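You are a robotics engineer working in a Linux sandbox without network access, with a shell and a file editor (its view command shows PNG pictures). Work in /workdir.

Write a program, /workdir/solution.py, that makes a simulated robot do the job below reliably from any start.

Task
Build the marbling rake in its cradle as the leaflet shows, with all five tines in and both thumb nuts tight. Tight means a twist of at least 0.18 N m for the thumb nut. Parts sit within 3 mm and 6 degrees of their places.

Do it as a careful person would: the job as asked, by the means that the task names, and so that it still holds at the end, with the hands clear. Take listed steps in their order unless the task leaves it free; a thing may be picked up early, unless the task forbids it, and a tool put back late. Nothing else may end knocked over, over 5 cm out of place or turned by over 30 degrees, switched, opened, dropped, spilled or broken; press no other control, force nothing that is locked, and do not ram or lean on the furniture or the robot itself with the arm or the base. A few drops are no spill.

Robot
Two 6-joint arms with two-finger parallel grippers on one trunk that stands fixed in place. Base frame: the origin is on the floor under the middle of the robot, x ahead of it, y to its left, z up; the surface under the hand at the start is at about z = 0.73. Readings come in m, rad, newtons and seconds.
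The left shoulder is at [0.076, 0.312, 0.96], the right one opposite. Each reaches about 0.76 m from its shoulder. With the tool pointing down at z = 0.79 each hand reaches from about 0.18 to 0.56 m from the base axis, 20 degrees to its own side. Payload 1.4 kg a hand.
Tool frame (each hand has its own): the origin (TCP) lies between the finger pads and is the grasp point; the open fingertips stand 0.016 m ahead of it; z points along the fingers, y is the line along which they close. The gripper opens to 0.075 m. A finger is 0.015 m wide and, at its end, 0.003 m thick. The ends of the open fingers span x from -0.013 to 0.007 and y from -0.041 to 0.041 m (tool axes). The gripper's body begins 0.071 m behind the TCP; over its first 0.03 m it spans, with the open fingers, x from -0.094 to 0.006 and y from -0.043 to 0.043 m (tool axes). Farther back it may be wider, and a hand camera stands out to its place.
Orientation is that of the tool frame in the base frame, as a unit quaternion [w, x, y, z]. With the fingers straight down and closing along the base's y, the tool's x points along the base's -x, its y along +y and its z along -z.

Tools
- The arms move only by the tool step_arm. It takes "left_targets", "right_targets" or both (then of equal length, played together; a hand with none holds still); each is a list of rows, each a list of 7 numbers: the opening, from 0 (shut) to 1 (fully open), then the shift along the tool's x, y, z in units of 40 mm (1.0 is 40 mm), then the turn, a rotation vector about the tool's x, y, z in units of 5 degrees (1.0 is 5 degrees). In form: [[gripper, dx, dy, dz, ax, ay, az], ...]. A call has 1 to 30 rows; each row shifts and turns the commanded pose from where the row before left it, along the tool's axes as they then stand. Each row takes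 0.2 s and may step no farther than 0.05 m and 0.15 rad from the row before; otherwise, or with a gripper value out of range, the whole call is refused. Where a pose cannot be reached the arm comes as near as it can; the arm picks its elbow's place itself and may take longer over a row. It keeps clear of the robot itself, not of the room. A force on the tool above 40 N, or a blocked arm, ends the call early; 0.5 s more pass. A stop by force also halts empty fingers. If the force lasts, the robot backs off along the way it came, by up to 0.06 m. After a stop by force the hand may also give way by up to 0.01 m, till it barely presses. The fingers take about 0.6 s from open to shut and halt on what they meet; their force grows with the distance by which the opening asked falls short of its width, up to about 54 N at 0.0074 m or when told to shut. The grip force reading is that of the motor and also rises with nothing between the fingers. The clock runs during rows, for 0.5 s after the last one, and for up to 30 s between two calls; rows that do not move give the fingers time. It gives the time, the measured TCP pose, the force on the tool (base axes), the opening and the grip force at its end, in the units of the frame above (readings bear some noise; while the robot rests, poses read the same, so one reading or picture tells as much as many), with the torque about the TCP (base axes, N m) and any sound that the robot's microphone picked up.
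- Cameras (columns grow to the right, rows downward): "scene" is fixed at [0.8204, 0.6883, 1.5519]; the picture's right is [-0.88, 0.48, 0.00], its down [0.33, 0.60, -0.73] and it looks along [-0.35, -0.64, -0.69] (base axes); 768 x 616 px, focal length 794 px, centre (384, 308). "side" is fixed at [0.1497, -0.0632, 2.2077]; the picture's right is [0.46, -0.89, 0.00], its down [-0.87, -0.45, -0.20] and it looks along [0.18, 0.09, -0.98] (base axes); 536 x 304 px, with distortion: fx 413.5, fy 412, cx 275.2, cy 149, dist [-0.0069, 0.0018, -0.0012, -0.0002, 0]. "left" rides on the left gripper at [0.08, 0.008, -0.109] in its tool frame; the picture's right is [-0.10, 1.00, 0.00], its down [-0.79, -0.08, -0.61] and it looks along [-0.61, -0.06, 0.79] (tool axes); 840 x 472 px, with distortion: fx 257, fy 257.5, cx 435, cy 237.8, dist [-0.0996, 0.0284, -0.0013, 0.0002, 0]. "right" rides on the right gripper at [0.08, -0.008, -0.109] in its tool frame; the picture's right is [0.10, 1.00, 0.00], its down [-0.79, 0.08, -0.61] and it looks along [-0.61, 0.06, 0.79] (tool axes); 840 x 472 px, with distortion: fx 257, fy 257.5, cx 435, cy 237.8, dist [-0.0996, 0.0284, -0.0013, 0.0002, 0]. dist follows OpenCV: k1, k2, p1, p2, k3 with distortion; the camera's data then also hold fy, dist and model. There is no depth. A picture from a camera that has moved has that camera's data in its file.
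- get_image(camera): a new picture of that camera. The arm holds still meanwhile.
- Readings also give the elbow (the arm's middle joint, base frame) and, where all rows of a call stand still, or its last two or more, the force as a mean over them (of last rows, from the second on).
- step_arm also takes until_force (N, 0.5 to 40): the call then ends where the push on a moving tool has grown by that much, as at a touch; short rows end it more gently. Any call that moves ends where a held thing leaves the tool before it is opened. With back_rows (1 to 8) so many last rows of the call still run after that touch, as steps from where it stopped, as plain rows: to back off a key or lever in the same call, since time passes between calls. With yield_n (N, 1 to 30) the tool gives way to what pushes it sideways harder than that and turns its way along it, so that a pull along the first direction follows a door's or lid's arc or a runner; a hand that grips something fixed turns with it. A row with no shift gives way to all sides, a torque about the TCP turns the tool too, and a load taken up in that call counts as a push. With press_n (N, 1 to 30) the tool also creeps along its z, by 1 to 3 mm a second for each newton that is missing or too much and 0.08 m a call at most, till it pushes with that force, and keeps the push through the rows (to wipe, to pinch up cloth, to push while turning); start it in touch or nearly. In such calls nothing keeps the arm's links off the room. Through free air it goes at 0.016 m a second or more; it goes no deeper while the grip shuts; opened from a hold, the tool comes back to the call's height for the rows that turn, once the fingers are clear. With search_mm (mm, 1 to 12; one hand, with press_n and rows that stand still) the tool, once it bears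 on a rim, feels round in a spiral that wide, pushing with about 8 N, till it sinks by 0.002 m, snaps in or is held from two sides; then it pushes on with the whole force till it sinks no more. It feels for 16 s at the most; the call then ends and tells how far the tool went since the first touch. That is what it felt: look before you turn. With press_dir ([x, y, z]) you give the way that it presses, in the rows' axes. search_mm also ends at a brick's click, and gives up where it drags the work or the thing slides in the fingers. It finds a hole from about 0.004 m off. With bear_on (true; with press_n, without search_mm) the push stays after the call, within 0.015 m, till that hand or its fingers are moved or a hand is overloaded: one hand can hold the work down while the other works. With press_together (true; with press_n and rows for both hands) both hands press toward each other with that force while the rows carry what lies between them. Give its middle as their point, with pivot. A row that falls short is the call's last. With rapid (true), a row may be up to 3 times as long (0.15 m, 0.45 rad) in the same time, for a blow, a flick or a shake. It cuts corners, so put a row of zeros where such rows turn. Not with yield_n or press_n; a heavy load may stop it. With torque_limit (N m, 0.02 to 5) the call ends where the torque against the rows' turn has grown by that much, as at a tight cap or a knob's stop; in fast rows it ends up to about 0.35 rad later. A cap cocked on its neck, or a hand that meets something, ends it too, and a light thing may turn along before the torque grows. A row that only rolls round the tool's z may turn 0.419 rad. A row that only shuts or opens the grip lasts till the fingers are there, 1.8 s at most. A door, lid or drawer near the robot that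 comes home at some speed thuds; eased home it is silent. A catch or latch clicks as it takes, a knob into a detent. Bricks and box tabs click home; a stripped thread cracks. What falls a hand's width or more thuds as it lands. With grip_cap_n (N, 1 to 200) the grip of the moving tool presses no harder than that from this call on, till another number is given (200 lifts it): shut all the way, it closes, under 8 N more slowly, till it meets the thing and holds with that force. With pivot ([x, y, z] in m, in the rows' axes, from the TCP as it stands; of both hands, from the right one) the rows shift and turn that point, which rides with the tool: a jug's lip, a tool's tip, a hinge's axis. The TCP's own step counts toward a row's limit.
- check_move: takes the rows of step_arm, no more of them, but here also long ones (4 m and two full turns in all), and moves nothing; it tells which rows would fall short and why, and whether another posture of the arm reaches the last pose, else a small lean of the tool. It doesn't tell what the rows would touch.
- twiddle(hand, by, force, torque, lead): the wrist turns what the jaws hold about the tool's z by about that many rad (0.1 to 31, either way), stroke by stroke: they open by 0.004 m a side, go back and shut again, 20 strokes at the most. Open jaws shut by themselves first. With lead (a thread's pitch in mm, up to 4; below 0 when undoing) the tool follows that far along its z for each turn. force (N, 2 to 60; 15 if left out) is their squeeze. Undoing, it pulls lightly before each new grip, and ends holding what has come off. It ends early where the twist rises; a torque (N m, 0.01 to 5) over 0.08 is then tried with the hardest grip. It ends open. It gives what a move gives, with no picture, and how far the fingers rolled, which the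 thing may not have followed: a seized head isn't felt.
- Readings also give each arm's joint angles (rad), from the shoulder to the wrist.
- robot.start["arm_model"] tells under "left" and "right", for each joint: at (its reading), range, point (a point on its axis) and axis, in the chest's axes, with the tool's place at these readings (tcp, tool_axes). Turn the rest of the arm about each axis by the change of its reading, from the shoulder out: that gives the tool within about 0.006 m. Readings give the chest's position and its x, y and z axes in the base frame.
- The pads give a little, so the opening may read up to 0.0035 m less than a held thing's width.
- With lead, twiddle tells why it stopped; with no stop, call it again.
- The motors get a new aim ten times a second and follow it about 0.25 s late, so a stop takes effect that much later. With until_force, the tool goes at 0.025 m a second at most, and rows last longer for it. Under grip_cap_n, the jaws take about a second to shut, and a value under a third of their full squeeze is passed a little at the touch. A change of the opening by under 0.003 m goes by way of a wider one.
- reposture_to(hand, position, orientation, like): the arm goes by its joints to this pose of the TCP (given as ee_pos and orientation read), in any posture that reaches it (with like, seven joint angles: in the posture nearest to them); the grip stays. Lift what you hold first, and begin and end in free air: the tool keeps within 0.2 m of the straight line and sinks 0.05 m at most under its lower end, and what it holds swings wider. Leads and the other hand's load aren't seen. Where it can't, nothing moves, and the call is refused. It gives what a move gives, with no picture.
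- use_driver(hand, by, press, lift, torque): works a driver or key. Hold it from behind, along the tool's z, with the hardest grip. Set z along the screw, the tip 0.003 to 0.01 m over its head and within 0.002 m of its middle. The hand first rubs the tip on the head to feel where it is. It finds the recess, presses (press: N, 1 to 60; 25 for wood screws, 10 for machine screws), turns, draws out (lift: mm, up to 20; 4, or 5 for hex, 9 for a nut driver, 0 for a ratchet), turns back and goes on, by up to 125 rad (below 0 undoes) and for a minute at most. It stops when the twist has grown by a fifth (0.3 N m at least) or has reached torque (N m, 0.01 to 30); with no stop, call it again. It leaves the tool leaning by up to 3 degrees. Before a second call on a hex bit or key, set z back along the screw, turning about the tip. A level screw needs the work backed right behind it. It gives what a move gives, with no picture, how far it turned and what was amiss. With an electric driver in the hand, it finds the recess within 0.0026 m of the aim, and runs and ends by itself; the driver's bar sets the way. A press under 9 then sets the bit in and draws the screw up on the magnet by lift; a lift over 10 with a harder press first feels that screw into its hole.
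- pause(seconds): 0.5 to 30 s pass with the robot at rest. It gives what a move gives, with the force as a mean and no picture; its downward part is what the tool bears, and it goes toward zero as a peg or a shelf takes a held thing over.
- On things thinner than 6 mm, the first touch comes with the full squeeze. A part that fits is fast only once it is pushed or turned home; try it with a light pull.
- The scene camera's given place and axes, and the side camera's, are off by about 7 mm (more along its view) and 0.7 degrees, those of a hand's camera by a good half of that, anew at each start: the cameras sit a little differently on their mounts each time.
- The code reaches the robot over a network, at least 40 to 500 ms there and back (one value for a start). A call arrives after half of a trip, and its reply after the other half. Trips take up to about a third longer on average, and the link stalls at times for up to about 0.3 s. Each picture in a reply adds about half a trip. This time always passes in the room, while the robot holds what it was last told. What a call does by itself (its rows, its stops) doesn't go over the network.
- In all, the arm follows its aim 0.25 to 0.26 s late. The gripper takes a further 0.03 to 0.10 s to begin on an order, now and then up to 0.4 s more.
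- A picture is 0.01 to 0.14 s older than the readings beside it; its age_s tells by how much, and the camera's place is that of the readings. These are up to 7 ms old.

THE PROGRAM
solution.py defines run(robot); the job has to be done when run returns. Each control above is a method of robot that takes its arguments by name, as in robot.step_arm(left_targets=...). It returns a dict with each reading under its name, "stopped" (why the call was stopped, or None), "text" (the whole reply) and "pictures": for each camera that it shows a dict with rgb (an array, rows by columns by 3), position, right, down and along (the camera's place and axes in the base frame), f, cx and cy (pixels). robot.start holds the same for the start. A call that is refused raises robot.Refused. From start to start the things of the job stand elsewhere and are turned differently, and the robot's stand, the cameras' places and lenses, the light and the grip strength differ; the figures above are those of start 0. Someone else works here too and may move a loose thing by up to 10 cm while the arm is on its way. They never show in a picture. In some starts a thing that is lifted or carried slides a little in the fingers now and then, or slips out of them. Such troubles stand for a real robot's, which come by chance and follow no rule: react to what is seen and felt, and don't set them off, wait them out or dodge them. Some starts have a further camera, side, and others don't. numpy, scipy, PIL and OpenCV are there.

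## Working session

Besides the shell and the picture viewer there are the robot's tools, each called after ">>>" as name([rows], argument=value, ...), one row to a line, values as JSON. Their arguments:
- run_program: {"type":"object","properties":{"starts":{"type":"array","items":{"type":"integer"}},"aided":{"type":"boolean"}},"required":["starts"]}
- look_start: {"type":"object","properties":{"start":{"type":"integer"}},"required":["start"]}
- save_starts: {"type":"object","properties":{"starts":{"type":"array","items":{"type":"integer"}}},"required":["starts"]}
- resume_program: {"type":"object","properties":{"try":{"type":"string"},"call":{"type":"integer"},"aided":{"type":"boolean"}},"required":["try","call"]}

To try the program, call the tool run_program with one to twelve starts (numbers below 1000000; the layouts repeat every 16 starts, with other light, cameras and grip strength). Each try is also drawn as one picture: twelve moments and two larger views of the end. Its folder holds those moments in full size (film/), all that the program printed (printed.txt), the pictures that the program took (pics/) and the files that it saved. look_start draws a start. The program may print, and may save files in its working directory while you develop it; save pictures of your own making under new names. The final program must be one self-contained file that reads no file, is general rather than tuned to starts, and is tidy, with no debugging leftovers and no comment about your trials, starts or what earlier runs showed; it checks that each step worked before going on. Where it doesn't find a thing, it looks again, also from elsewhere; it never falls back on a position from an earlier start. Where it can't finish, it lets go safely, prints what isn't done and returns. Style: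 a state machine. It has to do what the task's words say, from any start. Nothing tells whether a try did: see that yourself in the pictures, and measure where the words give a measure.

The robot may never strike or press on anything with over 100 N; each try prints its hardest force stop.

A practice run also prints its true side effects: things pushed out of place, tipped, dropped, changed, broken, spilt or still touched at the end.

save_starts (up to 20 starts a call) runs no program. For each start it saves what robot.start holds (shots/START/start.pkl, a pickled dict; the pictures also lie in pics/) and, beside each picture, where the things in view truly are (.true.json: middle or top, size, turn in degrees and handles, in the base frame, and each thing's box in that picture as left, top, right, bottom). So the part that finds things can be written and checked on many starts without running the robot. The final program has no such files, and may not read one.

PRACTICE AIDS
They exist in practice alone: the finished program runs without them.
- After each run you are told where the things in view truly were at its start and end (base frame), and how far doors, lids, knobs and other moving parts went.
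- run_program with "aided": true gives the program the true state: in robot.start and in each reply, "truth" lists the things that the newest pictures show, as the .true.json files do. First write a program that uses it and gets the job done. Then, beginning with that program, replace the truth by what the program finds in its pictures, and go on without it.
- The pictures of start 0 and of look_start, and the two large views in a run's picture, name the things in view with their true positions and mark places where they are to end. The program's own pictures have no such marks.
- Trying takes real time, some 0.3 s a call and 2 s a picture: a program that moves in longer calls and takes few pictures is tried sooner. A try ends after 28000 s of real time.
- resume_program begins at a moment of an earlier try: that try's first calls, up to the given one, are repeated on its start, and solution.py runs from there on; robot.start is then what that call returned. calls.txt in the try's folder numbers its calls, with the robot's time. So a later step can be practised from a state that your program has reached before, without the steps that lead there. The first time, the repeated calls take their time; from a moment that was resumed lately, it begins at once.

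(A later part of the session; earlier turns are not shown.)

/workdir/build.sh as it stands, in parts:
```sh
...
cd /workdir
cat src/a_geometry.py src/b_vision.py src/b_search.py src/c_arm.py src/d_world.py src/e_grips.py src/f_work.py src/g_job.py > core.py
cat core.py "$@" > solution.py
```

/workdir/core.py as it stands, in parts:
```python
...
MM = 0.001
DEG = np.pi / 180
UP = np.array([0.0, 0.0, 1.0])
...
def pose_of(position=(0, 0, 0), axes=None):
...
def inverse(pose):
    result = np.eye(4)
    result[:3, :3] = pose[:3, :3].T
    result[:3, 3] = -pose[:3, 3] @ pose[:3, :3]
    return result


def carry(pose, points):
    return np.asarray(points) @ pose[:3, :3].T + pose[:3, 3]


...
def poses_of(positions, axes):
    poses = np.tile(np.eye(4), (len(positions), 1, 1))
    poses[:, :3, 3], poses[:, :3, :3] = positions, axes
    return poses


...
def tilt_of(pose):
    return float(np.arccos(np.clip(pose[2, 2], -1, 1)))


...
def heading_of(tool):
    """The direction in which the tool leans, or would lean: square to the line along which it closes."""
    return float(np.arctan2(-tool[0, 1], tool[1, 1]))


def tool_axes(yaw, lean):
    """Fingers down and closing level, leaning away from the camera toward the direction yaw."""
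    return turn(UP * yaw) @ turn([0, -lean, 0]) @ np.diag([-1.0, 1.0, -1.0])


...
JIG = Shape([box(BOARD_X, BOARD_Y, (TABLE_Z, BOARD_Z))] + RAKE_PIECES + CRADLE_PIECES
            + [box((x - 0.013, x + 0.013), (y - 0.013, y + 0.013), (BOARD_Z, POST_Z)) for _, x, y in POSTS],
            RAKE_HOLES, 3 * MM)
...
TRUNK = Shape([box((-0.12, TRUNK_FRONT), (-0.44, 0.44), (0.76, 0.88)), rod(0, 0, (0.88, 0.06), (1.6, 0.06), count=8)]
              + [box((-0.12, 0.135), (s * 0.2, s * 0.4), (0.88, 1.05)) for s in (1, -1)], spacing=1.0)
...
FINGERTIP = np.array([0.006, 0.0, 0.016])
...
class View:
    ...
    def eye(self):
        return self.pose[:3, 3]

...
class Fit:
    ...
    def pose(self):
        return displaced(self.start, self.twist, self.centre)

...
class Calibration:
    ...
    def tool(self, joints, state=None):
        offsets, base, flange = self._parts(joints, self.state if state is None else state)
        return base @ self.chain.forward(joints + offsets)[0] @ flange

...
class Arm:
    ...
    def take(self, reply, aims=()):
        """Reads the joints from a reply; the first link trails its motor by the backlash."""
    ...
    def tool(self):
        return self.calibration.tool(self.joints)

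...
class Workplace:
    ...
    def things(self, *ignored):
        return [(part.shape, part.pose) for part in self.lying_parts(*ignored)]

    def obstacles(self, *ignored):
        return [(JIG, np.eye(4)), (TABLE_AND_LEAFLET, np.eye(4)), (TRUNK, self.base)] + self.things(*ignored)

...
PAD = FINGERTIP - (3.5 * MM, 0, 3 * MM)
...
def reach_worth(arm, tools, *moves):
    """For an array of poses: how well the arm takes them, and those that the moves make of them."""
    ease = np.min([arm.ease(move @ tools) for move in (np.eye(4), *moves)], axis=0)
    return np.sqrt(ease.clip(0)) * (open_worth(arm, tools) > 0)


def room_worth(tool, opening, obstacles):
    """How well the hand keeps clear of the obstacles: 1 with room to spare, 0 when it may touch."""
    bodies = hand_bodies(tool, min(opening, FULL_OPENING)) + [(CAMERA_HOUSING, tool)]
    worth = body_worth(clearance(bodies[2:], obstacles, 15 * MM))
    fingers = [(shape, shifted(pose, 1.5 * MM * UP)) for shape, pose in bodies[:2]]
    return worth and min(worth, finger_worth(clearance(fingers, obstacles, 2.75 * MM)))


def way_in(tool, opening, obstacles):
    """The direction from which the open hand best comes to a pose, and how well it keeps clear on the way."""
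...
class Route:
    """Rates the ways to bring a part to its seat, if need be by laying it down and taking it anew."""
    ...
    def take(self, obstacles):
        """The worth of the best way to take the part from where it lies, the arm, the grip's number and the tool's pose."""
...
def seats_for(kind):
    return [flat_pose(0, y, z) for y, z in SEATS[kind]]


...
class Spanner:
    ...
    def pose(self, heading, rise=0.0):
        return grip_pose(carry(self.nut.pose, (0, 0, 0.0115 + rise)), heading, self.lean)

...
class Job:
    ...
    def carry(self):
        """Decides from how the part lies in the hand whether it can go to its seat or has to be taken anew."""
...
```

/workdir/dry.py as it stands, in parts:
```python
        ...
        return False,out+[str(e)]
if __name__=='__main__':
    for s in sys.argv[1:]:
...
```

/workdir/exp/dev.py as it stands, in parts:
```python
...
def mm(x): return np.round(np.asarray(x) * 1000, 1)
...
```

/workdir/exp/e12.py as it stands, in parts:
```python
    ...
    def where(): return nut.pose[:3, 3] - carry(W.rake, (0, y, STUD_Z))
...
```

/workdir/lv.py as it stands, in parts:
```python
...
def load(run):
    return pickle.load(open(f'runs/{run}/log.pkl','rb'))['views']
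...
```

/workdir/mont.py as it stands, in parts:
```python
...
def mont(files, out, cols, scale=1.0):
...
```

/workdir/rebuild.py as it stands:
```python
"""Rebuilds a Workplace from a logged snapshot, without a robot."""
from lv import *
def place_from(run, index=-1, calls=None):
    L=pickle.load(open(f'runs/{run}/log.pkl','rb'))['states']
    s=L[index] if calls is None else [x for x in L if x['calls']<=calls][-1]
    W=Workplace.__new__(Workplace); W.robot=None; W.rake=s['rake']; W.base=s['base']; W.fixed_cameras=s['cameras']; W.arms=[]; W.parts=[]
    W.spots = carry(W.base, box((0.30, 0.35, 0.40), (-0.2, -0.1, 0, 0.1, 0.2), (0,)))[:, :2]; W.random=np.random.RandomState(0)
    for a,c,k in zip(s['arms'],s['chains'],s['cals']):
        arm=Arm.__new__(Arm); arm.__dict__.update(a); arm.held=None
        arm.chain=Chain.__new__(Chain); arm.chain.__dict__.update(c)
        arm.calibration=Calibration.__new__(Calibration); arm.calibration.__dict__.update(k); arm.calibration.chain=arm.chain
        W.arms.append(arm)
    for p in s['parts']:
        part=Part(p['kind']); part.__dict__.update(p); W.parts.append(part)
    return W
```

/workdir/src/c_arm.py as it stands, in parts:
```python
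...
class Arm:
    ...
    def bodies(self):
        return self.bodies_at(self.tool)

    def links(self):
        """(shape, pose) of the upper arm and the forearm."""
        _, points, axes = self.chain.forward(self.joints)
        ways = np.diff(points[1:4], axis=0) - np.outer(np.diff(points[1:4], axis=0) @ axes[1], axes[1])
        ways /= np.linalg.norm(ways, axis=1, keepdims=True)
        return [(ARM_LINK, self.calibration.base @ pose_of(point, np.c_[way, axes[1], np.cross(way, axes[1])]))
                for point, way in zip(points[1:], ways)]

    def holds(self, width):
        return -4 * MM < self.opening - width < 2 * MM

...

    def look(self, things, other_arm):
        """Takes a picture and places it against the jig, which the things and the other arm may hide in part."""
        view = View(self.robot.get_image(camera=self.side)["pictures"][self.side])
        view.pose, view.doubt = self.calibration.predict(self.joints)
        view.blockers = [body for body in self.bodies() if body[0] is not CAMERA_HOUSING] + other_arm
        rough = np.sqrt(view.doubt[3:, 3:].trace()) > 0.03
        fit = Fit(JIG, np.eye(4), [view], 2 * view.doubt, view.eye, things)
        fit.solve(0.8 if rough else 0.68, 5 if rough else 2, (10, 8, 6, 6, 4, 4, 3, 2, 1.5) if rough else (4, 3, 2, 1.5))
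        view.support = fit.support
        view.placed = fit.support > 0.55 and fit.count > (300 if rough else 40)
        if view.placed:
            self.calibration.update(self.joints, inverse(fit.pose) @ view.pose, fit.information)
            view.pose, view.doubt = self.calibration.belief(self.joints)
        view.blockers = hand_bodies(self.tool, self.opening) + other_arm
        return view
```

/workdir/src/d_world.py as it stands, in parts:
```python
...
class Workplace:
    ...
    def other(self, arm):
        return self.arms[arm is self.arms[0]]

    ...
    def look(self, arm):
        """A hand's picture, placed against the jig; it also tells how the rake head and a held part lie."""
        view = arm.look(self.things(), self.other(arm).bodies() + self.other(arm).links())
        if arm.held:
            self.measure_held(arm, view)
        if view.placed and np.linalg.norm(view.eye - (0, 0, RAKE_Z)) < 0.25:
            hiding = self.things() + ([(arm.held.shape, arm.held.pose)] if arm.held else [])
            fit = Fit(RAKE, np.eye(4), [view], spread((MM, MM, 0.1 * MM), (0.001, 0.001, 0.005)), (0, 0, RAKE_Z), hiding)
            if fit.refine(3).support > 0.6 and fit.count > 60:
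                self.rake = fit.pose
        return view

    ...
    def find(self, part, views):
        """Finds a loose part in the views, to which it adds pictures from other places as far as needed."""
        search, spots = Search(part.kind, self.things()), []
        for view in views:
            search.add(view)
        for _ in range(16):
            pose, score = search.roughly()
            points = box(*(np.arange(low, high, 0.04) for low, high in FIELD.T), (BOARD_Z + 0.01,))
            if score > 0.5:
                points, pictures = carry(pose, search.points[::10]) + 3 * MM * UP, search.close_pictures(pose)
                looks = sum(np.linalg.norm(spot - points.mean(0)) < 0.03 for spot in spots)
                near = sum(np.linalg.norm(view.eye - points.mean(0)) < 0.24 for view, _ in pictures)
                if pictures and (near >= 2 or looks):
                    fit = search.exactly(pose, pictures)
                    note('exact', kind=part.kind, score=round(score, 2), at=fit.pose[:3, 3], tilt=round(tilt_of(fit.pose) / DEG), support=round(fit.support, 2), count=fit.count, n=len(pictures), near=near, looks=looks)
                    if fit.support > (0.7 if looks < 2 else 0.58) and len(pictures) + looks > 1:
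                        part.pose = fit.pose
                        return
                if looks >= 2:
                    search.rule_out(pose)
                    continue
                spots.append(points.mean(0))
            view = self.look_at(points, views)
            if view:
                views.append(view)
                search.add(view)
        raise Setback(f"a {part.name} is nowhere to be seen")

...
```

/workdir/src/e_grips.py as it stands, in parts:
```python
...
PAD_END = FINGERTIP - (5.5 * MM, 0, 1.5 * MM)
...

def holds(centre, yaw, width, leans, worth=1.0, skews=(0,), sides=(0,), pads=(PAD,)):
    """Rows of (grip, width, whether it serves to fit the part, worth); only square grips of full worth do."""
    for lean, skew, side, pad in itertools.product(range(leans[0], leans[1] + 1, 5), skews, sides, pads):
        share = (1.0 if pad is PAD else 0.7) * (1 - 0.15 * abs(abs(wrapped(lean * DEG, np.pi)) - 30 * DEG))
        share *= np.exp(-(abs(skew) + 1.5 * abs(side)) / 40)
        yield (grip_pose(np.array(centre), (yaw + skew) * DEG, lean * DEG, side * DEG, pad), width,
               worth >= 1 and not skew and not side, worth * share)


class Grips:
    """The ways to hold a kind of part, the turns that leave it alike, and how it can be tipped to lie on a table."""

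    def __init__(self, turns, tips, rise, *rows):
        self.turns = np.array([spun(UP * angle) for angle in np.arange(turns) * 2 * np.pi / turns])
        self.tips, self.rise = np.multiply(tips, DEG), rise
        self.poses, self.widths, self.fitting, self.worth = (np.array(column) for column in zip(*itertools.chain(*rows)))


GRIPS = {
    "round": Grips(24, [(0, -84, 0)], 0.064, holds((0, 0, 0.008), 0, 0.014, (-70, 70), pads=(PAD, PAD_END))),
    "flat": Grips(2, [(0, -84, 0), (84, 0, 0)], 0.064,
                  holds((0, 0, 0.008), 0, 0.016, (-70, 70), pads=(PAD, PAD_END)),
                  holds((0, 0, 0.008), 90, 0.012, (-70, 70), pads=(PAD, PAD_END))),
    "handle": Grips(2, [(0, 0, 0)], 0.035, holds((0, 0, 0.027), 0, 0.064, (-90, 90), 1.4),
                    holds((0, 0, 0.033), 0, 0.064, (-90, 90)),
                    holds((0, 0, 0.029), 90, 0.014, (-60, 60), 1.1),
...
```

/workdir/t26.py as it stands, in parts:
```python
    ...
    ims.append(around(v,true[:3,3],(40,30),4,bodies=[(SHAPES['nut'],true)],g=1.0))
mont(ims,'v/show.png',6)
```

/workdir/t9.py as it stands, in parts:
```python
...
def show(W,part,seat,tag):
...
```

```bash
cd /workdir && cat > t29.py <<'E'
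from rebuild import *
import time
core.note=lambda *a,**k:None
def cases():
    for s in (0,1,4,6,7,10,13,2):
        run=f'025_start{s}'; S=pickle.load(open(f'runs/{run}/log.pkl','rb'))['states']
        idx=[i for i,x in enumerate(S[:-1]) if x['state']=='CHOOSE' and S[i+1]['state']=='RECOVER' and S[i+1]['calls']==x['calls']]
        for i in idx[:1]+(idx[-1:] if s in(1,6) else []):
            W=place_from(run,i)
            p=[p for p in W.parts if p.pose is not None and tilt_of(p.pose)>1 and p.kind!='nut'][0]
            yield run,W,p
if __name__=='__main__':
  ims=[]
  for run,W,p in cases():
    t=time.time(); r=Route(W,p,seats_for(p.kind)[0]); w,arm,g,tool=r.take(W.obstacles(p))
    print(run,p.kind,mm(p.pose[:3,3]),p.pose[:3,2].round(2),'worth %.2f'%w,arm and (arm.side,g,round(heading_of(tool)/DEG),tool[:3,2].round(2),mm(carry(inverse(p.pose)@tool,PAD))),'%.0fs'%(time.time()-t))
    im=np.full((330,560,3),255,np.uint8)
    for sh,po in [(JIG,np.eye(4))]+W.things():
        for pc in sh.pieces:
            q=carry(po,pc); cv2.polylines(im,[cv2.convexHull(np.c_[280-q[:,1]*950,190-q[:,0]*950].astype(np.int32))],True,(255,0,0) if po is p.pose else (90,90,90))
    cv2.putText(im,run,(3,320),0,.5,(0,0,255)); ims.append(im)
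  mont(ims,'v/show.png',4)
E
python t29.py
```

```text
025_start0 round [140.3  10.7 747.9] [-0.12 -0.98  0.14] worth 0.00 None 1s
025_start1 round [-17.4 205.  748.1] [0.99 0.11 0.13] worth 0.00 None 1s
025_start1 round [-17.6 204.9 747.9] [0.99 0.12 0.08] worth 0.00 None 1s
025_start4 round [-31.6 134.8 746. ] [-0.99 -0.08  0.11] worth 0.00 None 1s
025_start6 flat [  7.9 179.5 749.7] [-0.    1.   -0.02] worth 0.00 None 1s
025_start6 flat [  5.5 180.1 748.8] [-0.04  1.    0.04] worth 0.00 None 1s
025_start7 round [  -7.7 -148.4  747.4] [-0.51  0.84  0.17] worth 0.00 None 2s
025_start10 flat [-25.6  -5.2 748.9] [-0.01  1.    0.04] worth 0.00 None 1s
025_start13 flat [-10.2 194.1 748.8] [-0.58 -0.81  0.05] worth 0.00 None 1s
025_start2 handle [-191.1  -55.7  745.6] [-0.99  0.   -0.16] worth 0.00 None 1s
```

View /workdir/v/show.png

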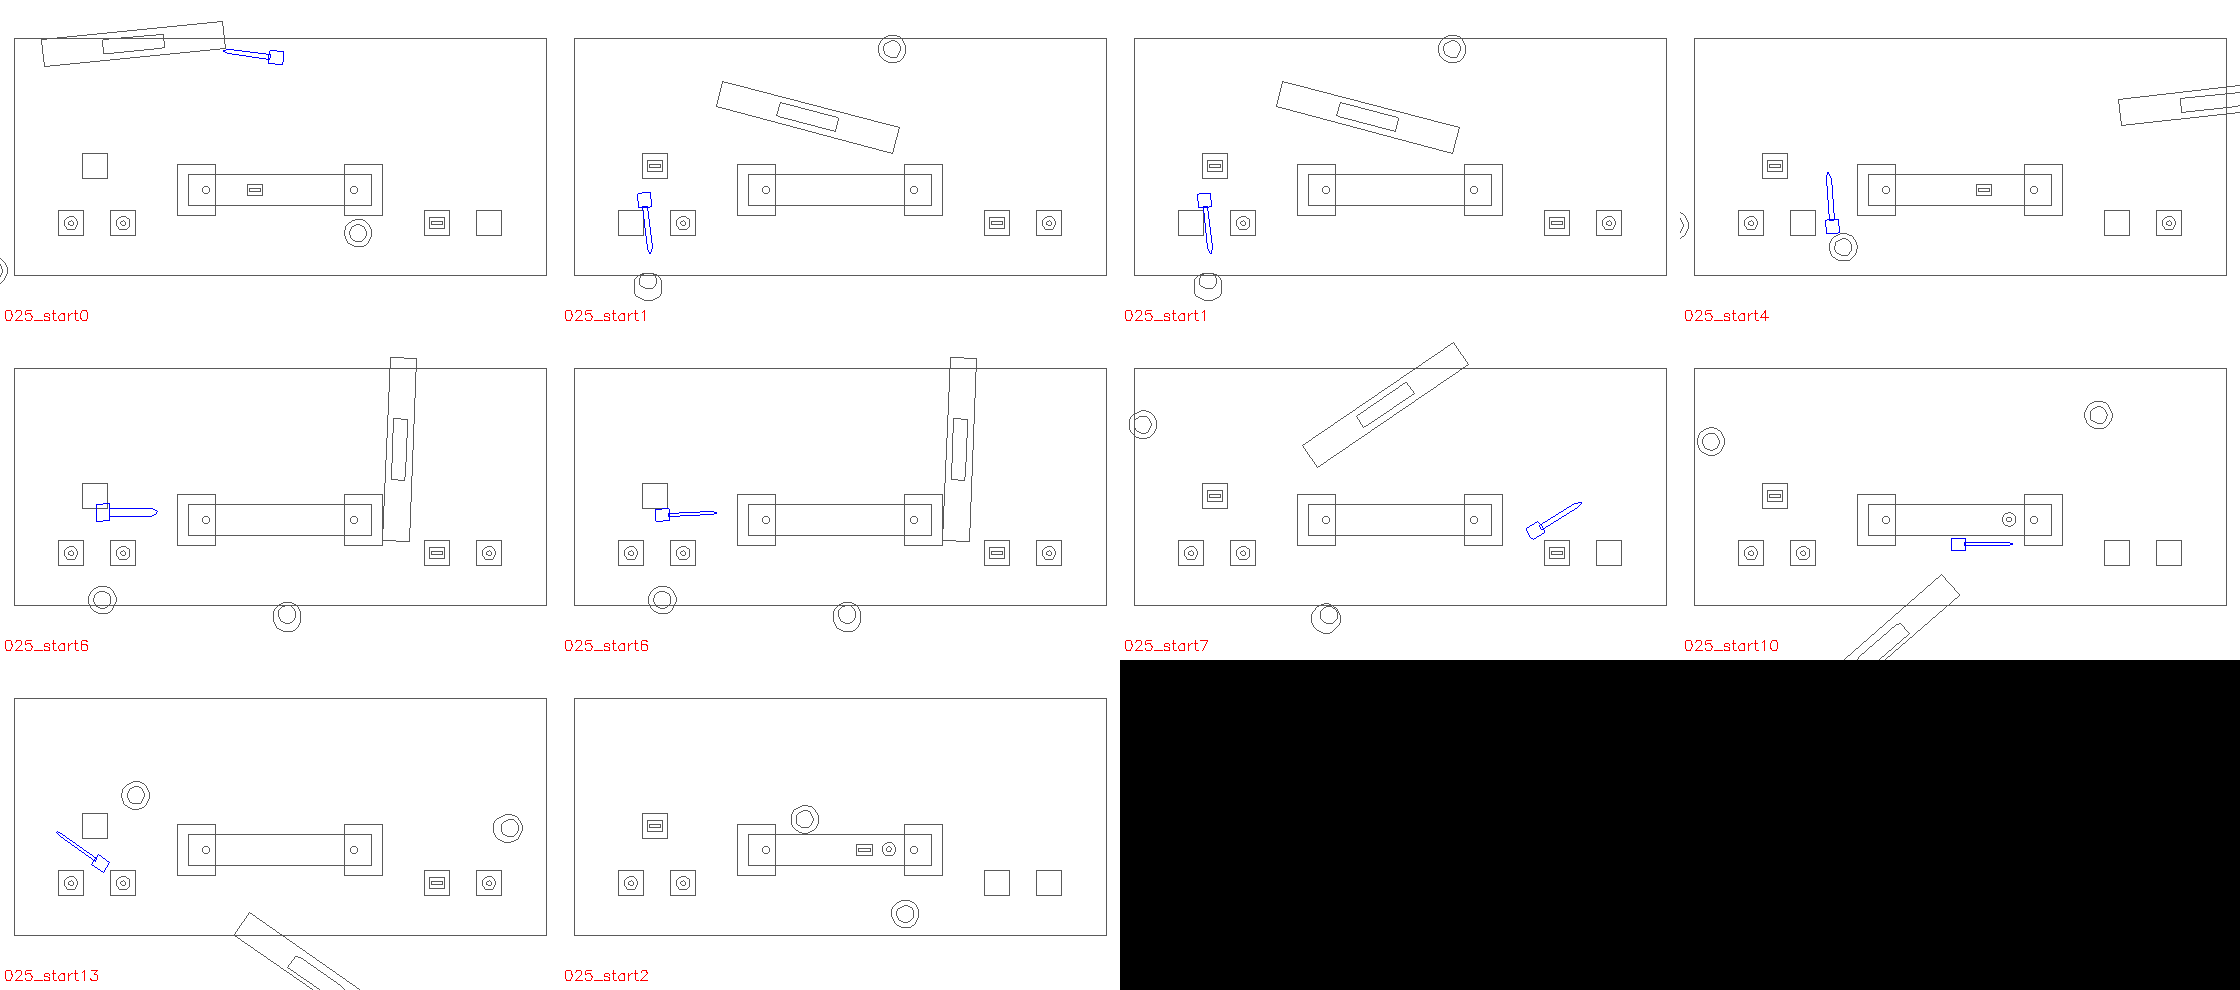

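```bash
cd /workdir && cat > t30.py <<'E'
from t29 import *
def rescue(W,p,n=60000,spare=0.010):
    r=np.random.RandomState(0)
    axis=p.pose[:3,2]
    z=r.choice((0.007,-0.012,-0.022,-0.032,-0.040),n)
    yaw=np.arctan2(axis[1],axis[0])+r.choice((0,np.pi),n)+r.uniform(-1,1,n)*np.where(z>0,.45,.9)
    axes=Rotation.from_euler('ZXY',np.c_[yaw,r.uniform(-.7,.7,n),-r.uniform(-.7,.95,n)]).as_matrix()@tool_axes(0,0)
    c=carry(p.pose,np.c_[np.zeros((n,2)),z])
    tools=poses_of(c-axes@(FINGERTIP-(3*MM,0,1.5*MM)),axes)
    width=np.where(z>0,0.016,0.005 if p.kind=='round' else 0.012)
    skew=abs(axes[:,:,1]@axis); opening=width/np.sqrt(1-skew**2)+0.01*skew+spare
    obstacles=W.obstacles()
    b=np.array([reach_worth(a,tools,pose_of(.035*UP)) for a in W.arms])*(1-.5*skew)*(1-.5*abs(axes[:,2,1]))
    res=[]
    idx=np.argwhere(b.max(0)>0.2)[:,0][:2500]
    for k in idx:
        w=room_worth(tools[k],opening[k],obstacles)
        if w>0: res.append((w*b[:,k].max(),k))
    res.sort(reverse=True)
    out=[]
    for w,k in res[:10]:
        out.append((round(way_in(tools[k],opening[k],obstacles)[0]*b[:,k].max(),2),z[k],round(np.arcsin(skew[k])/DEG),round(np.arcsin(axes[k,2,1])/DEG)))
    return len(idx),len(res),sorted(out)[::-1][:3]
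for run,W,p in cases():
    if p.kind=='handle': continue
    t=time.time(); print(run,p.kind,str(rescue(W,p)).replace('np.float64',''),'%.0fs'%(time.time()-t))
E
python t30.py
```

```text
025_start0 round (1157, 0, []) 4s
025_start1 round (2500, 0, []) 10s
025_start1 round (2500, 8, [((0.5), (-0.04), 9, -1), ((0.47), (-0.04), 4, -3), ((0.4), (-0.04), 10, 0)]) 10s
025_start4 round (2500, 4, [((0.51), (-0.022), 5, -1), ((0.18), (-0.022), 11, -3), ((0.1), (-0.012), 13, -6)]) 7s
025_start6 flat (2500, 11, [((0.51), (-0.04), 29, 2), ((0.42), (-0.04), 32, 2), ((0.39), (-0.04), 31, 2)]) 8s
025_start6 flat (2500, 1, [((0.29), (-0.04), 30, 2)]) 8s
025_start7 round (2500, 64, [((0.86), (-0.012), 9, 0), ((0.8), (-0.012), 21, -2), ((0.79), (-0.012), 13, -5)]) 7s
025_start10 flat (2500, 1, [((0.04), (-0.012), 1, 28)]) 6s
025_start13 flat (2500, 58, [((0.88), (-0.04), 2, -6), ((0.86), (-0.04), 11, -5), ((0.85), (-0.04), 15, -3)]) 9s
```

```bash
cd /workdir && python - <<'E'
def sub(f,a,b):
    s=open(f).read(); assert s.count(a)==1,(f,a,s.count(a)); open(f,'w').write(s.replace(a,b))
sub('src/e_grips.py','''def holds(centre, yaw, width, leans, worth=1.0, skews=(0,), sides=(0,), pads=(PAD,)):
    """Rows of (grip, width, whether it serves to fit the part, worth); only square grips of full worth do."""
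    for lean, skew, side, pad in itertools.product(range(leans[0], leans[1] + 1, 5), skews, sides, pads):
''','''def holds(centre, yaw, width, leans, worth=1.0, skews=(0,), sides=(0,), pads=(PAD,), step=5):
    """Rows of (grip, width, whether it serves to fit the part, worth); only square grips of full worth do."""
    for lean, skew, side, pad in itertools.product(range(leans[0], leans[1] + 1, step), skews, sides, pads):
''')
sub('src/e_grips.py','''class Grips:
''','''def holds_lying(yaw, head, shaft):
    """Further rows for a tine that lies in a tight place: by its head from any side, or by its shaft."""
    for (height, width), leans in itertools.product(((0.007, head), (-0.012, shaft), (-0.024, shaft), (-0.038, shaft)), ((-140, -40), (40, 140))):
        yield from holds((0, 0, height), yaw, width, leans, 0.5, (0,), (-30, -15, 0, 15, 30), (PAD_END,), 10)


class Grips:
''')
sub('src/e_grips.py','''holds((0, 0, 0.008), 0, 0.014, (-70, 70), pads=(PAD, PAD_END))),''','''holds((0, 0, 0.008), 0, 0.014, (-70, 70), pads=(PAD, PAD_END)),
                   holds_lying(0, 0.014, 0.005)),''')
sub('src/e_grips.py','''holds((0, 0, 0.008), 90, 0.012, (-70, 70), pads=(PAD, PAD_END))),''','''holds((0, 0, 0.008), 90, 0.012, (-70, 70), pads=(PAD, PAD_END)),
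                  holds_lying(0, 0.016, 0.012), holds_lying(90, 0.012, 0.003)),''')
sub('src/e_grips.py','''Grips(2, [(0, 0, 0)], 0.035, holds((0, 0, 0.027), 0, 0.064, (-90, 90), 1.4),
                    holds((0, 0, 0.033), 0, 0.064, (-90, 90)),''','''Grips(2, [(0, 0, 0), (0, 100, 0)], 0.035, holds((0, 0, 0.027), 0, 0.064, (-90, 90), 1.4),
                    holds((0, 0, 0.033), 0, 0.064, (-150, 150)),''')
sub('src/c_arm.py','return -4 * MM < self.opening - width < 2 * MM','return max(width - 4 * MM, 0.5 * MM) < self.opening < width + 2 * MM')
sub('src/d_world.py','self.other(arm).bodies() + self.other(arm).links())','[(TRUNK, self.base)] + self.other(arm).bodies() + self.other(arm).links())')
sub('src/c_arm.py','''    def look(self, things, other_arm):
        """Takes a picture and places it against the jig, which the things and the other arm may hide in part."""''','''    def look(self, things, robot_bodies):
        """Takes a picture and places it against the jig, which the things and the robot may hide in part."""''')
s=open('src/c_arm.py').read().replace('+ other_arm','+ robot_bodies'); open('src/c_arm.py','w').write(s)
sub('src/d_world.py','fit.support > (0.7 if looks < 2 else 0.58)','fit.support > (0.7 if looks < 2 else 0.45 if part.kind == "round" else 0.58)')
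E
./build.sh exp/dev.py; python t29.py; python - <<'E'
import pickle,glob
for f in sorted(glob.glob('runs/025_*/log.pkl'))[:12]:
    S=pickle.load(open(f,'rb'))['states']
    print(f[5:16],sorted({round(a['opening']*1000,1) for s in S for a in s['arms'] if a['grip']==0}),end='; ')
E
```

```text
025_start0 round [140.3  10.7 747.9] [-0.12 -0.98  0.14] worth 0.00 None 3s
025_start1 round [-17.4 205.  748.1] [0.99 0.11 0.13] worth 0.02 ('left', np.int64(142), -25, array([ 0.15, -0.17, -0.97]), array([ 1.2, -1.4,  5.3])) 4s
025_start1 round [-17.6 204.9 747.9] [0.99 0.12 0.08] worth 0.00 None 5s
025_start4 round [-31.6 134.8 746. ] [-0.99 -0.08  0.11] worth 0.05 ('left', np.int64(310), 5, array([ 0.07, -0.02, -1.  ]), array([  1.1,  -0. , -21.8])) 2s
025_start6 flat [  7.9 179.5 749.7] [-0.    1.   -0.02] worth 0.00 None 7s
025_start6 flat [  5.5 180.1 748.8] [-0.04  1.    0.04] worth 0.02 ('left', np.int64(927), -103, array([-0.09, -0.45, -0.89]), array([ -0.6,   0.3, -35.6])) 8s
025_start7 round [  -7.7 -148.4  747.4] [-0.51  0.84  0.17] worth 0.08 ('right', np.int64(200), -57, array([-0.17, -0.12, -0.98]), array([ 1.1,  0.3, -9.8])) 3s
025_start10 flat [-25.6  -5.2 748.9] [-0.01  1.    0.04] worth 0.00 None 4s
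025_start13 flat [-10.2 194.1 748.8] [-0.58 -0.81  0.05] worth 0.04 ('left', np.int64(914), 69, array([-0.02, -0.05, -1.  ]), array([  0.5,   1.5, -36.1])) 3s
025_start2 handle [-191.1  -55.7  745.6] [-0.99  0.   -0.16] worth 0.29 ('left', np.int64(87), 180, array([-0.02, -0.  , -1.  ]), array([-0., -0., 33.])) 1s
025_start0/ [0.0]; 025_start1/ [0.0]; 025_start10 [0.0]; 025_start12 [0.0]; 025_start13 [0.0]; 025_start14 [0.0]; 025_start2/ [0.0, 62.9]; 025_start4/ [0.0]; 025_start5/ [0.0]; 025_start6/ [0.0]; 025_start7/ [0.0]; 025_start9/ [0.0]; 
```

```bash
cd /workdir && ls && wc -l src/* && cat build.sh && cat exp/dev.py && cat dry.py | head -80
```

```text
an1.py
an2.py
an3.py
an3.txt
an4.py
an5.py
an6.py
an7.py
an8.py
build.sh
core.py
crop.py
dry.py
dump.py
embed.py
exp
feas.py
kin.py
lv.py
mont.py
old
pics
plot.py
rebuild.py
runs
shapefit.py
shots
show.py
solution.py
src
src_v1
src_v2
src_v3
src_v4
start0
summ.py
t1.py
t10.py
t11.py
t12.py
t13.py
t14.py
t15.py
t16.py
t17.py
t18.py
t19.py
t2.py
t20.py
t21.py
t22.py
t23.py
t24.py
t25.py
t26.py
t27.py
t28.py
t29.py
t3.py
t30.py
t4.py
t5.py
t6.py
t7.py
t8.py
t9.py
v
views.pkl
views5.pkl
vis0.py
zoom.py
   298 src/a_geometry.py
   152 src/b_search.py
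   264 src/b_vision.py
   386 src/c_arm.py
   286 src/d_world.py
   157 src/e_grips.py
   314 src/f_work.py
   250 src/g_job.py
  2107 total
#!/bin/bash
# usage: build.sh [extra files...]
cd /workdir
cat src/a_geometry.py src/b_vision.py src/b_search.py src/c_arm.py src/d_world.py src/e_grips.py src/f_work.py src/g_job.py > core.py
cat core.py "$@" > solution.py

# ---- dev only
import pickle, traceback, sys, time as _time
np.set_printoptions(suppress=True, linewidth=250, precision=2)
LOG = {'views': [], 'states': []}
CALLS = []
CALL_LIMIT, TIME_LIMIT, Job.MOST_SETBACKS = 1150, 3300, 8
def keep(tag, view, arm=None, **more):
    ok, enc = cv2.imencode('.png', view.rgb[..., ::-1])
    d = dict(tag=tag, png=enc.tobytes(), pose=view.pose.copy(), focal=view.focal, centre=view.centre, lens=view.lens, doubt=view.doubt,
             support=getattr(view, 'support', 0), placed=view.placed, call=len(CALLS), **more)
    if arm is not None:
        d.update(side=arm.side, tool=arm.tool, opening=arm.opening, joints=arm.joints.copy(), aim=arm.aim.copy(),
                 state=arm.calibration.state.copy(), mount=arm.calibration.mount.copy(),
                 held=None if arm.held is None else (arm.held.kind, arm.held.in_hand.copy()))
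    LOG['views'].append(d)
    return len(LOG['views']) - 1
def save():
    pickle.dump(LOG, open('log.pkl', 'wb'))
def mm(x): return np.round(np.asarray(x) * 1000, 1)
def note(tag, **kw):
    if tag == 'STATE':
        snapshot(sys._getframe(1).f_locals['self'], kw['state'])
        print('==', kw['state'], kw['part'], 'c%d' % len(CALLS), 't%.0f' % (_time.time() - T0)); return
    print('  ', tag, *[f'{k}={mm(v)}' if isinstance(v, np.ndarray) else f'{k}={v}' for k, v in kw.items()])
def truth_of(robot, name):
    return [(t['centre'], t['yaw'], t['tilt']) for t in getattr(robot, 'truth', []) if t['name'] == name]
def snapshot(job, state):
    W = job.place
    if W is None or state not in ('CHOOSE', 'SCREW', 'INSPECT', 'RECOVER', 'SEEK'): return
    import copy
    skip = ('chain', 'calibration', 'held', 'robot', 'first_view', 'reply')
    LOG['states'].append(copy.deepcopy(dict(state=state, calls=len(CALLS), rake=W.rake, base=W.base, cameras=W.fixed_cameras,
        arms=[dict({k: v for k, v in a.__dict__.items() if k not in skip}, reply={k: v for k, v in a.reply.items() if k not in ('pictures', 'truth', 'text')}) for a in W.arms],
        chains=[a.chain.__dict__ for a in W.arms], cals=[{k: v for k, v in a.calibration.__dict__.items() if k != 'chain'} for a in W.arms],
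        parts=[{k: v for k, v in p.__dict__.items() if k != 'shape'} for p in W.parts])))
_look = Workplace.look
def _look2(self, arm):
    before = arm.tool
    h = None if arm.held is None else arm.held.in_hand.copy()
    v = _look(self, arm)
    k = keep(sys._getframe(1).f_code.co_name, v, arm, parts=[(p.kind, None if p.pose is None else p.pose.copy()) for p in self.parts])
    v.number = k
    extra = '' if arm.held is None else 'held %.2f/%d %s %s' % (arm.held.support, arm.held.count, 'SLID' if arm.held.slid else '', mm(twist_between(h, arm.held.in_hand)))
    print(k, arm.side[0], sys._getframe(1).f_code.co_name, 'c%d' % len(CALLS), '%.2f' % v.support, '' if v.placed else 'UNPLACED', mm(twist_between(before, arm.tool, FINGERTIP)[:3]), extra)
    return v
Workplace.look = _look2
_fixed = Workplace.fixed_views
def _fixed2(self):
    vs = _fixed(self)
    for v in vs: keep('fixed', v, parts=[(p.kind, None if p.pose is None else p.pose.copy()) for p in self.parts])
    return vs
Workplace.fixed_views = _fixed2
_measure = Workplace.measure
def _measure2(self, part, view, prior=None):
    before = part.pose.copy()
    r = _measure(self, part, view, prior)
    print('     measure', part.kind, '%.2f/%d' % (part.support, part.count), mm(twist_between(before, part.pose)), 'z', mm(part.pose[2, 3]))
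    return r
Workplace.measure = _measure2
class Spy:
    def __init__(self, robot):
        self._r = robot; self.start = robot.start; self.Refused = robot.Refused
    def __getattr__(self, name):
        if name == 'truth': raise AttributeError
        f = getattr(self._r, name)
        def g(**kw):
            r = f(**kw)
            CALLS.append(name)
            if r.get('stopped'): print('   STOP', name, r['stopped'])
            if 'out of reach' in r.get('text', ''): print('   SHORT', [l for l in r['text'].split('\n') if 'out of reach' in l])
            if len(CALLS) > CALL_LIMIT or _time.time() - T0 > TIME_LIMIT: raise RuntimeError('dev limit')
            for key in r:
                if 'sound' in key and r[key]: print('   SOUND', r[key])
            if 'truth' in r and r['truth']: self.truth = r['truth']
            return r
        return g
def main(robot):
    Job(robot).run()
def run(robot):
    global T0
    T0 = _time.time()
    out = sys.stdout
    sys.stdout = open('dev.txt', 'w', buffering=1)
    err = ''
    try:
        main(Spy(robot))
    except Exception:
        err = traceback.format_exc()
        print(err)
    sys.stdout.close(); sys.stdout = out
    save()
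    print(''.join(l[:150] for l in open('dev.txt') if l.startswith(('Setback', 'Not done', 'The ')) or 'SOUND' in l)[-500:], err[-300:], 'calls', len(CALLS), 'time %.0f' % (_time.time() - T0))
"""Planner dry run on real or synthetic layouts."""
from rebuild import *
import sys,time,copy
core.note=lambda *a,**k:None
def fresh(run):
    S=pickle.load(open(f'runs/{run}/log.pkl','rb'))['states']
    W=place_from(run,calls=[s for s in S if s['state']=='CHOOSE'][0]['calls'])
    return W
def synth(seed):
    r=np.random.RandomState(seed); W=fresh('024_start33')
    x=r.choice([.505,.555]); y=r.choice([-.15,-.1,-.05,0,0,.05,.1]) if x<.53 else r.choice([-.05,0,0,.05])
    shift=pose_of((-(x-.505),-y,0)); W.base=shift@W.base
    for a in W.arms: a.calibration.base=shift@a.calibration.base
    W.spots = carry(W.base, box((0.30, 0.35,0.40), (-0.2, -0.1, 0, 0.1, 0.2), (0,)))[:, :2]
    for p in W.parts[5:]: p.pose=None
    for p in W.parts[5:]:
        while True:
            pose=flat_pose(r.uniform(-.14,.155),r.uniform(-.3,.3),0,r.uniform(-np.pi,np.pi))
            if p.kind=='nut' and r.rand()<.06: pose=pose@pose_of((0,0,NUT_HEIGHT),turn([np.pi,0,0]))
            foot=carry(pose,box((-.008,.008),(-.008,.008) if p.kind=='nut' else (-.05,.05),(0,)))
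            g=ground_under(carry(pose,p.shape.skin)); 
            if g.max()>TABLE_Z and ground_under(foot).min()<BOARD_Z: continue
            pose[2,3]+=g.max()
            if clearance([(p.shape,shifted(pose,0.013*UP))],[(JIG,np.eye(4))]+W.things(),.02)>0.004 and clearance([(p.shape,pose)],W.things(),.02)>.008: break
        p.pose=pose
    return W,(x,y)
def noisy(r,s=1): return displaced(np.eye(4),np.r_[r.normal(size=3)*0.6*MM*s,r.normal(size=3)*0.012*s])
def dry(W,seed=0):
    r=np.random.RandomState(seed); out=[]
    class R: Refused=KeyError
    J=Job(R); J.place=W
    for a in W.arms:
        a.swing=(lambda a:lambda corners:setattr(a,'joints',corners[-1]))(a)
    try:
      for _ in range(30):
        if J.choose() is State.SCREW:
            for n in J.parts_of('nut'): n.pose=flat_pose(0,n.pose[1,3],0.825)
            s=[Spanner(W,n) for n in J.parts_of('nut')]; out.append('sweep'+str([round(x.sweep/DEG) for x in s])); return True,out
        num,tool=J.grip; p,a=J.part,J.arm; g=J.route.grips; J.to_table|=not g.fitting[num]
        a.opening=min(g.widths[num]+SPARE_OPENING,FULL_OPENING)
        worth,way=way_in(tool,a.opening,W.obstacles())
        W.travel(a,shifted(tool,0.036*way))
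        p.in_hand=inverse(tool)@p.pose@noisy(r,0.3 if p.kind in SEAT_YS else 1); p.width=g.widths[num]; a.held=p; a.opening=p.width-1.4*MM
        a.joints=a.posture(shifted(tool,g.rise*UP))
        st=J.carry()
        tag=p.kind[0]+a.side[0].upper()+('%.1f'%worth if worth<.6 else '')
        if st is State.FIT:
            W.travel(a,shifted(J.target,(LEADS[p.kind][1]+.016)*UP)@inverse(p.in_hand)); out.append(tag)
        else:
            W.travel(a,shifted(J.target,.03*UP)@inverse(p.in_hand)); out.append(tag+'>'); p.stays_reachable=True; p.laid_at.append(J.target[:2,3])
        p.pose=J.target.copy(); a.joints=a.posture(shifted(J.target@inverse(p.in_hand),.035*UP)); p.in_hand=a.held=None
      return False,out
    except Setback as e:
        return False,out+[str(e)]
if __name__=='__main__':
    for s in sys.argv[1:]:
        t=time.time()
        W,at=(fresh(s),'') if '_' in s else synth(int(s))
        desc=' '.join('%d,%d,%d'%(*mm(p.pose[:2,3]),yaw_of(p.pose)/DEG if p.kind=='handle' else tilt_of(p.pose)/DEG) for p in W.parts[5:])
        ok,out=dry(W); print(s,'OK ' if ok else 'BAD',*at,desc,'|',*out,'%.0fs'%(time.time()-t),flush=True)
```

```bash
cd /workdir && ls runs | grep 024 && (python dry.py $(ls runs | grep '^024_' | head -6) > /tmp/d1.txt 2>&1 &) ; cd /workdir; python dry.py $(ls runs | grep '^024_' | tail -6) > /tmp/d2.txt 2>&1; sleep 20; cat /tmp/d1.txt /tmp/d2.txt
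```

```text
024_start32
024_start33
024_start34
024_start35
024_start37
024_start38
024_start39
024_start40
024_start43
024_start44
024_start45
024_start47
024_start32 OK  153,154,5 -45,-82,0 -85,301,2 | rL rL rR fL fR hL0.3 nL nR sweep[110, 110] 52s
024_start33 OK  77,33,-14 147,-55,0 -94,202,45 | rL rL rR fL fR hL nR nR sweep[110, 110] 36s
024_start34 OK  110,0,179 -67,-68,0 31,35,4 | nL0.0> rL rL rR fL fR hR nL nR sweep[110, 110] 50s
024_start35 OK  28,294,-102 -76,20,0 52,74,0 | nL0.6> rL rL rR fL fR hL nL nR sweep[110, 100] 56s
024_start37 OK  99,-226,-171 -63,47,0 21,132,1 | rR rR rR fR fR hR nL nR sweep[110, 110] 47s
024_start38 OK  74,-125,-92 -83,187,0 -97,-7,21 | rL rL rR fL fR hR> hR nL nR sweep[100, 110] 52s
024_start39 OK  121,15,-145 -99,74,34 101,269,0 | rL rR rR fL fR hR0.4> hR nL nR sweep[110, 110] 44s
024_start40 OK  -107,-77,178 -117,49,0 -121,-209,178 | rL rL rR fL fR hL nL nR0.4> nR sweep[110, 100] 76s
024_start43 OK  103,142,-156 -44,-62,0 157,-139,0 | rL rL rR fL fR hL> hR nL nR0.5 sweep[90, 110] 56s
024_start44 OK  83,-110,-8 62,137,3 0,-298,1 | rL rL rR fL fR hR nL nR sweep[90, 110] 53s
024_start45 OK  -132,-38,-35 56,152,2 17,-241,21 | rL rL rR fL fR hR nL nR sweep[110, 110] 32s
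024_start47 OK  121,16,154 -30,5,1 -131,2,2 | rL rL rR fL fR hR0.4> hR nL nR sweep[110, 110] 50s
```

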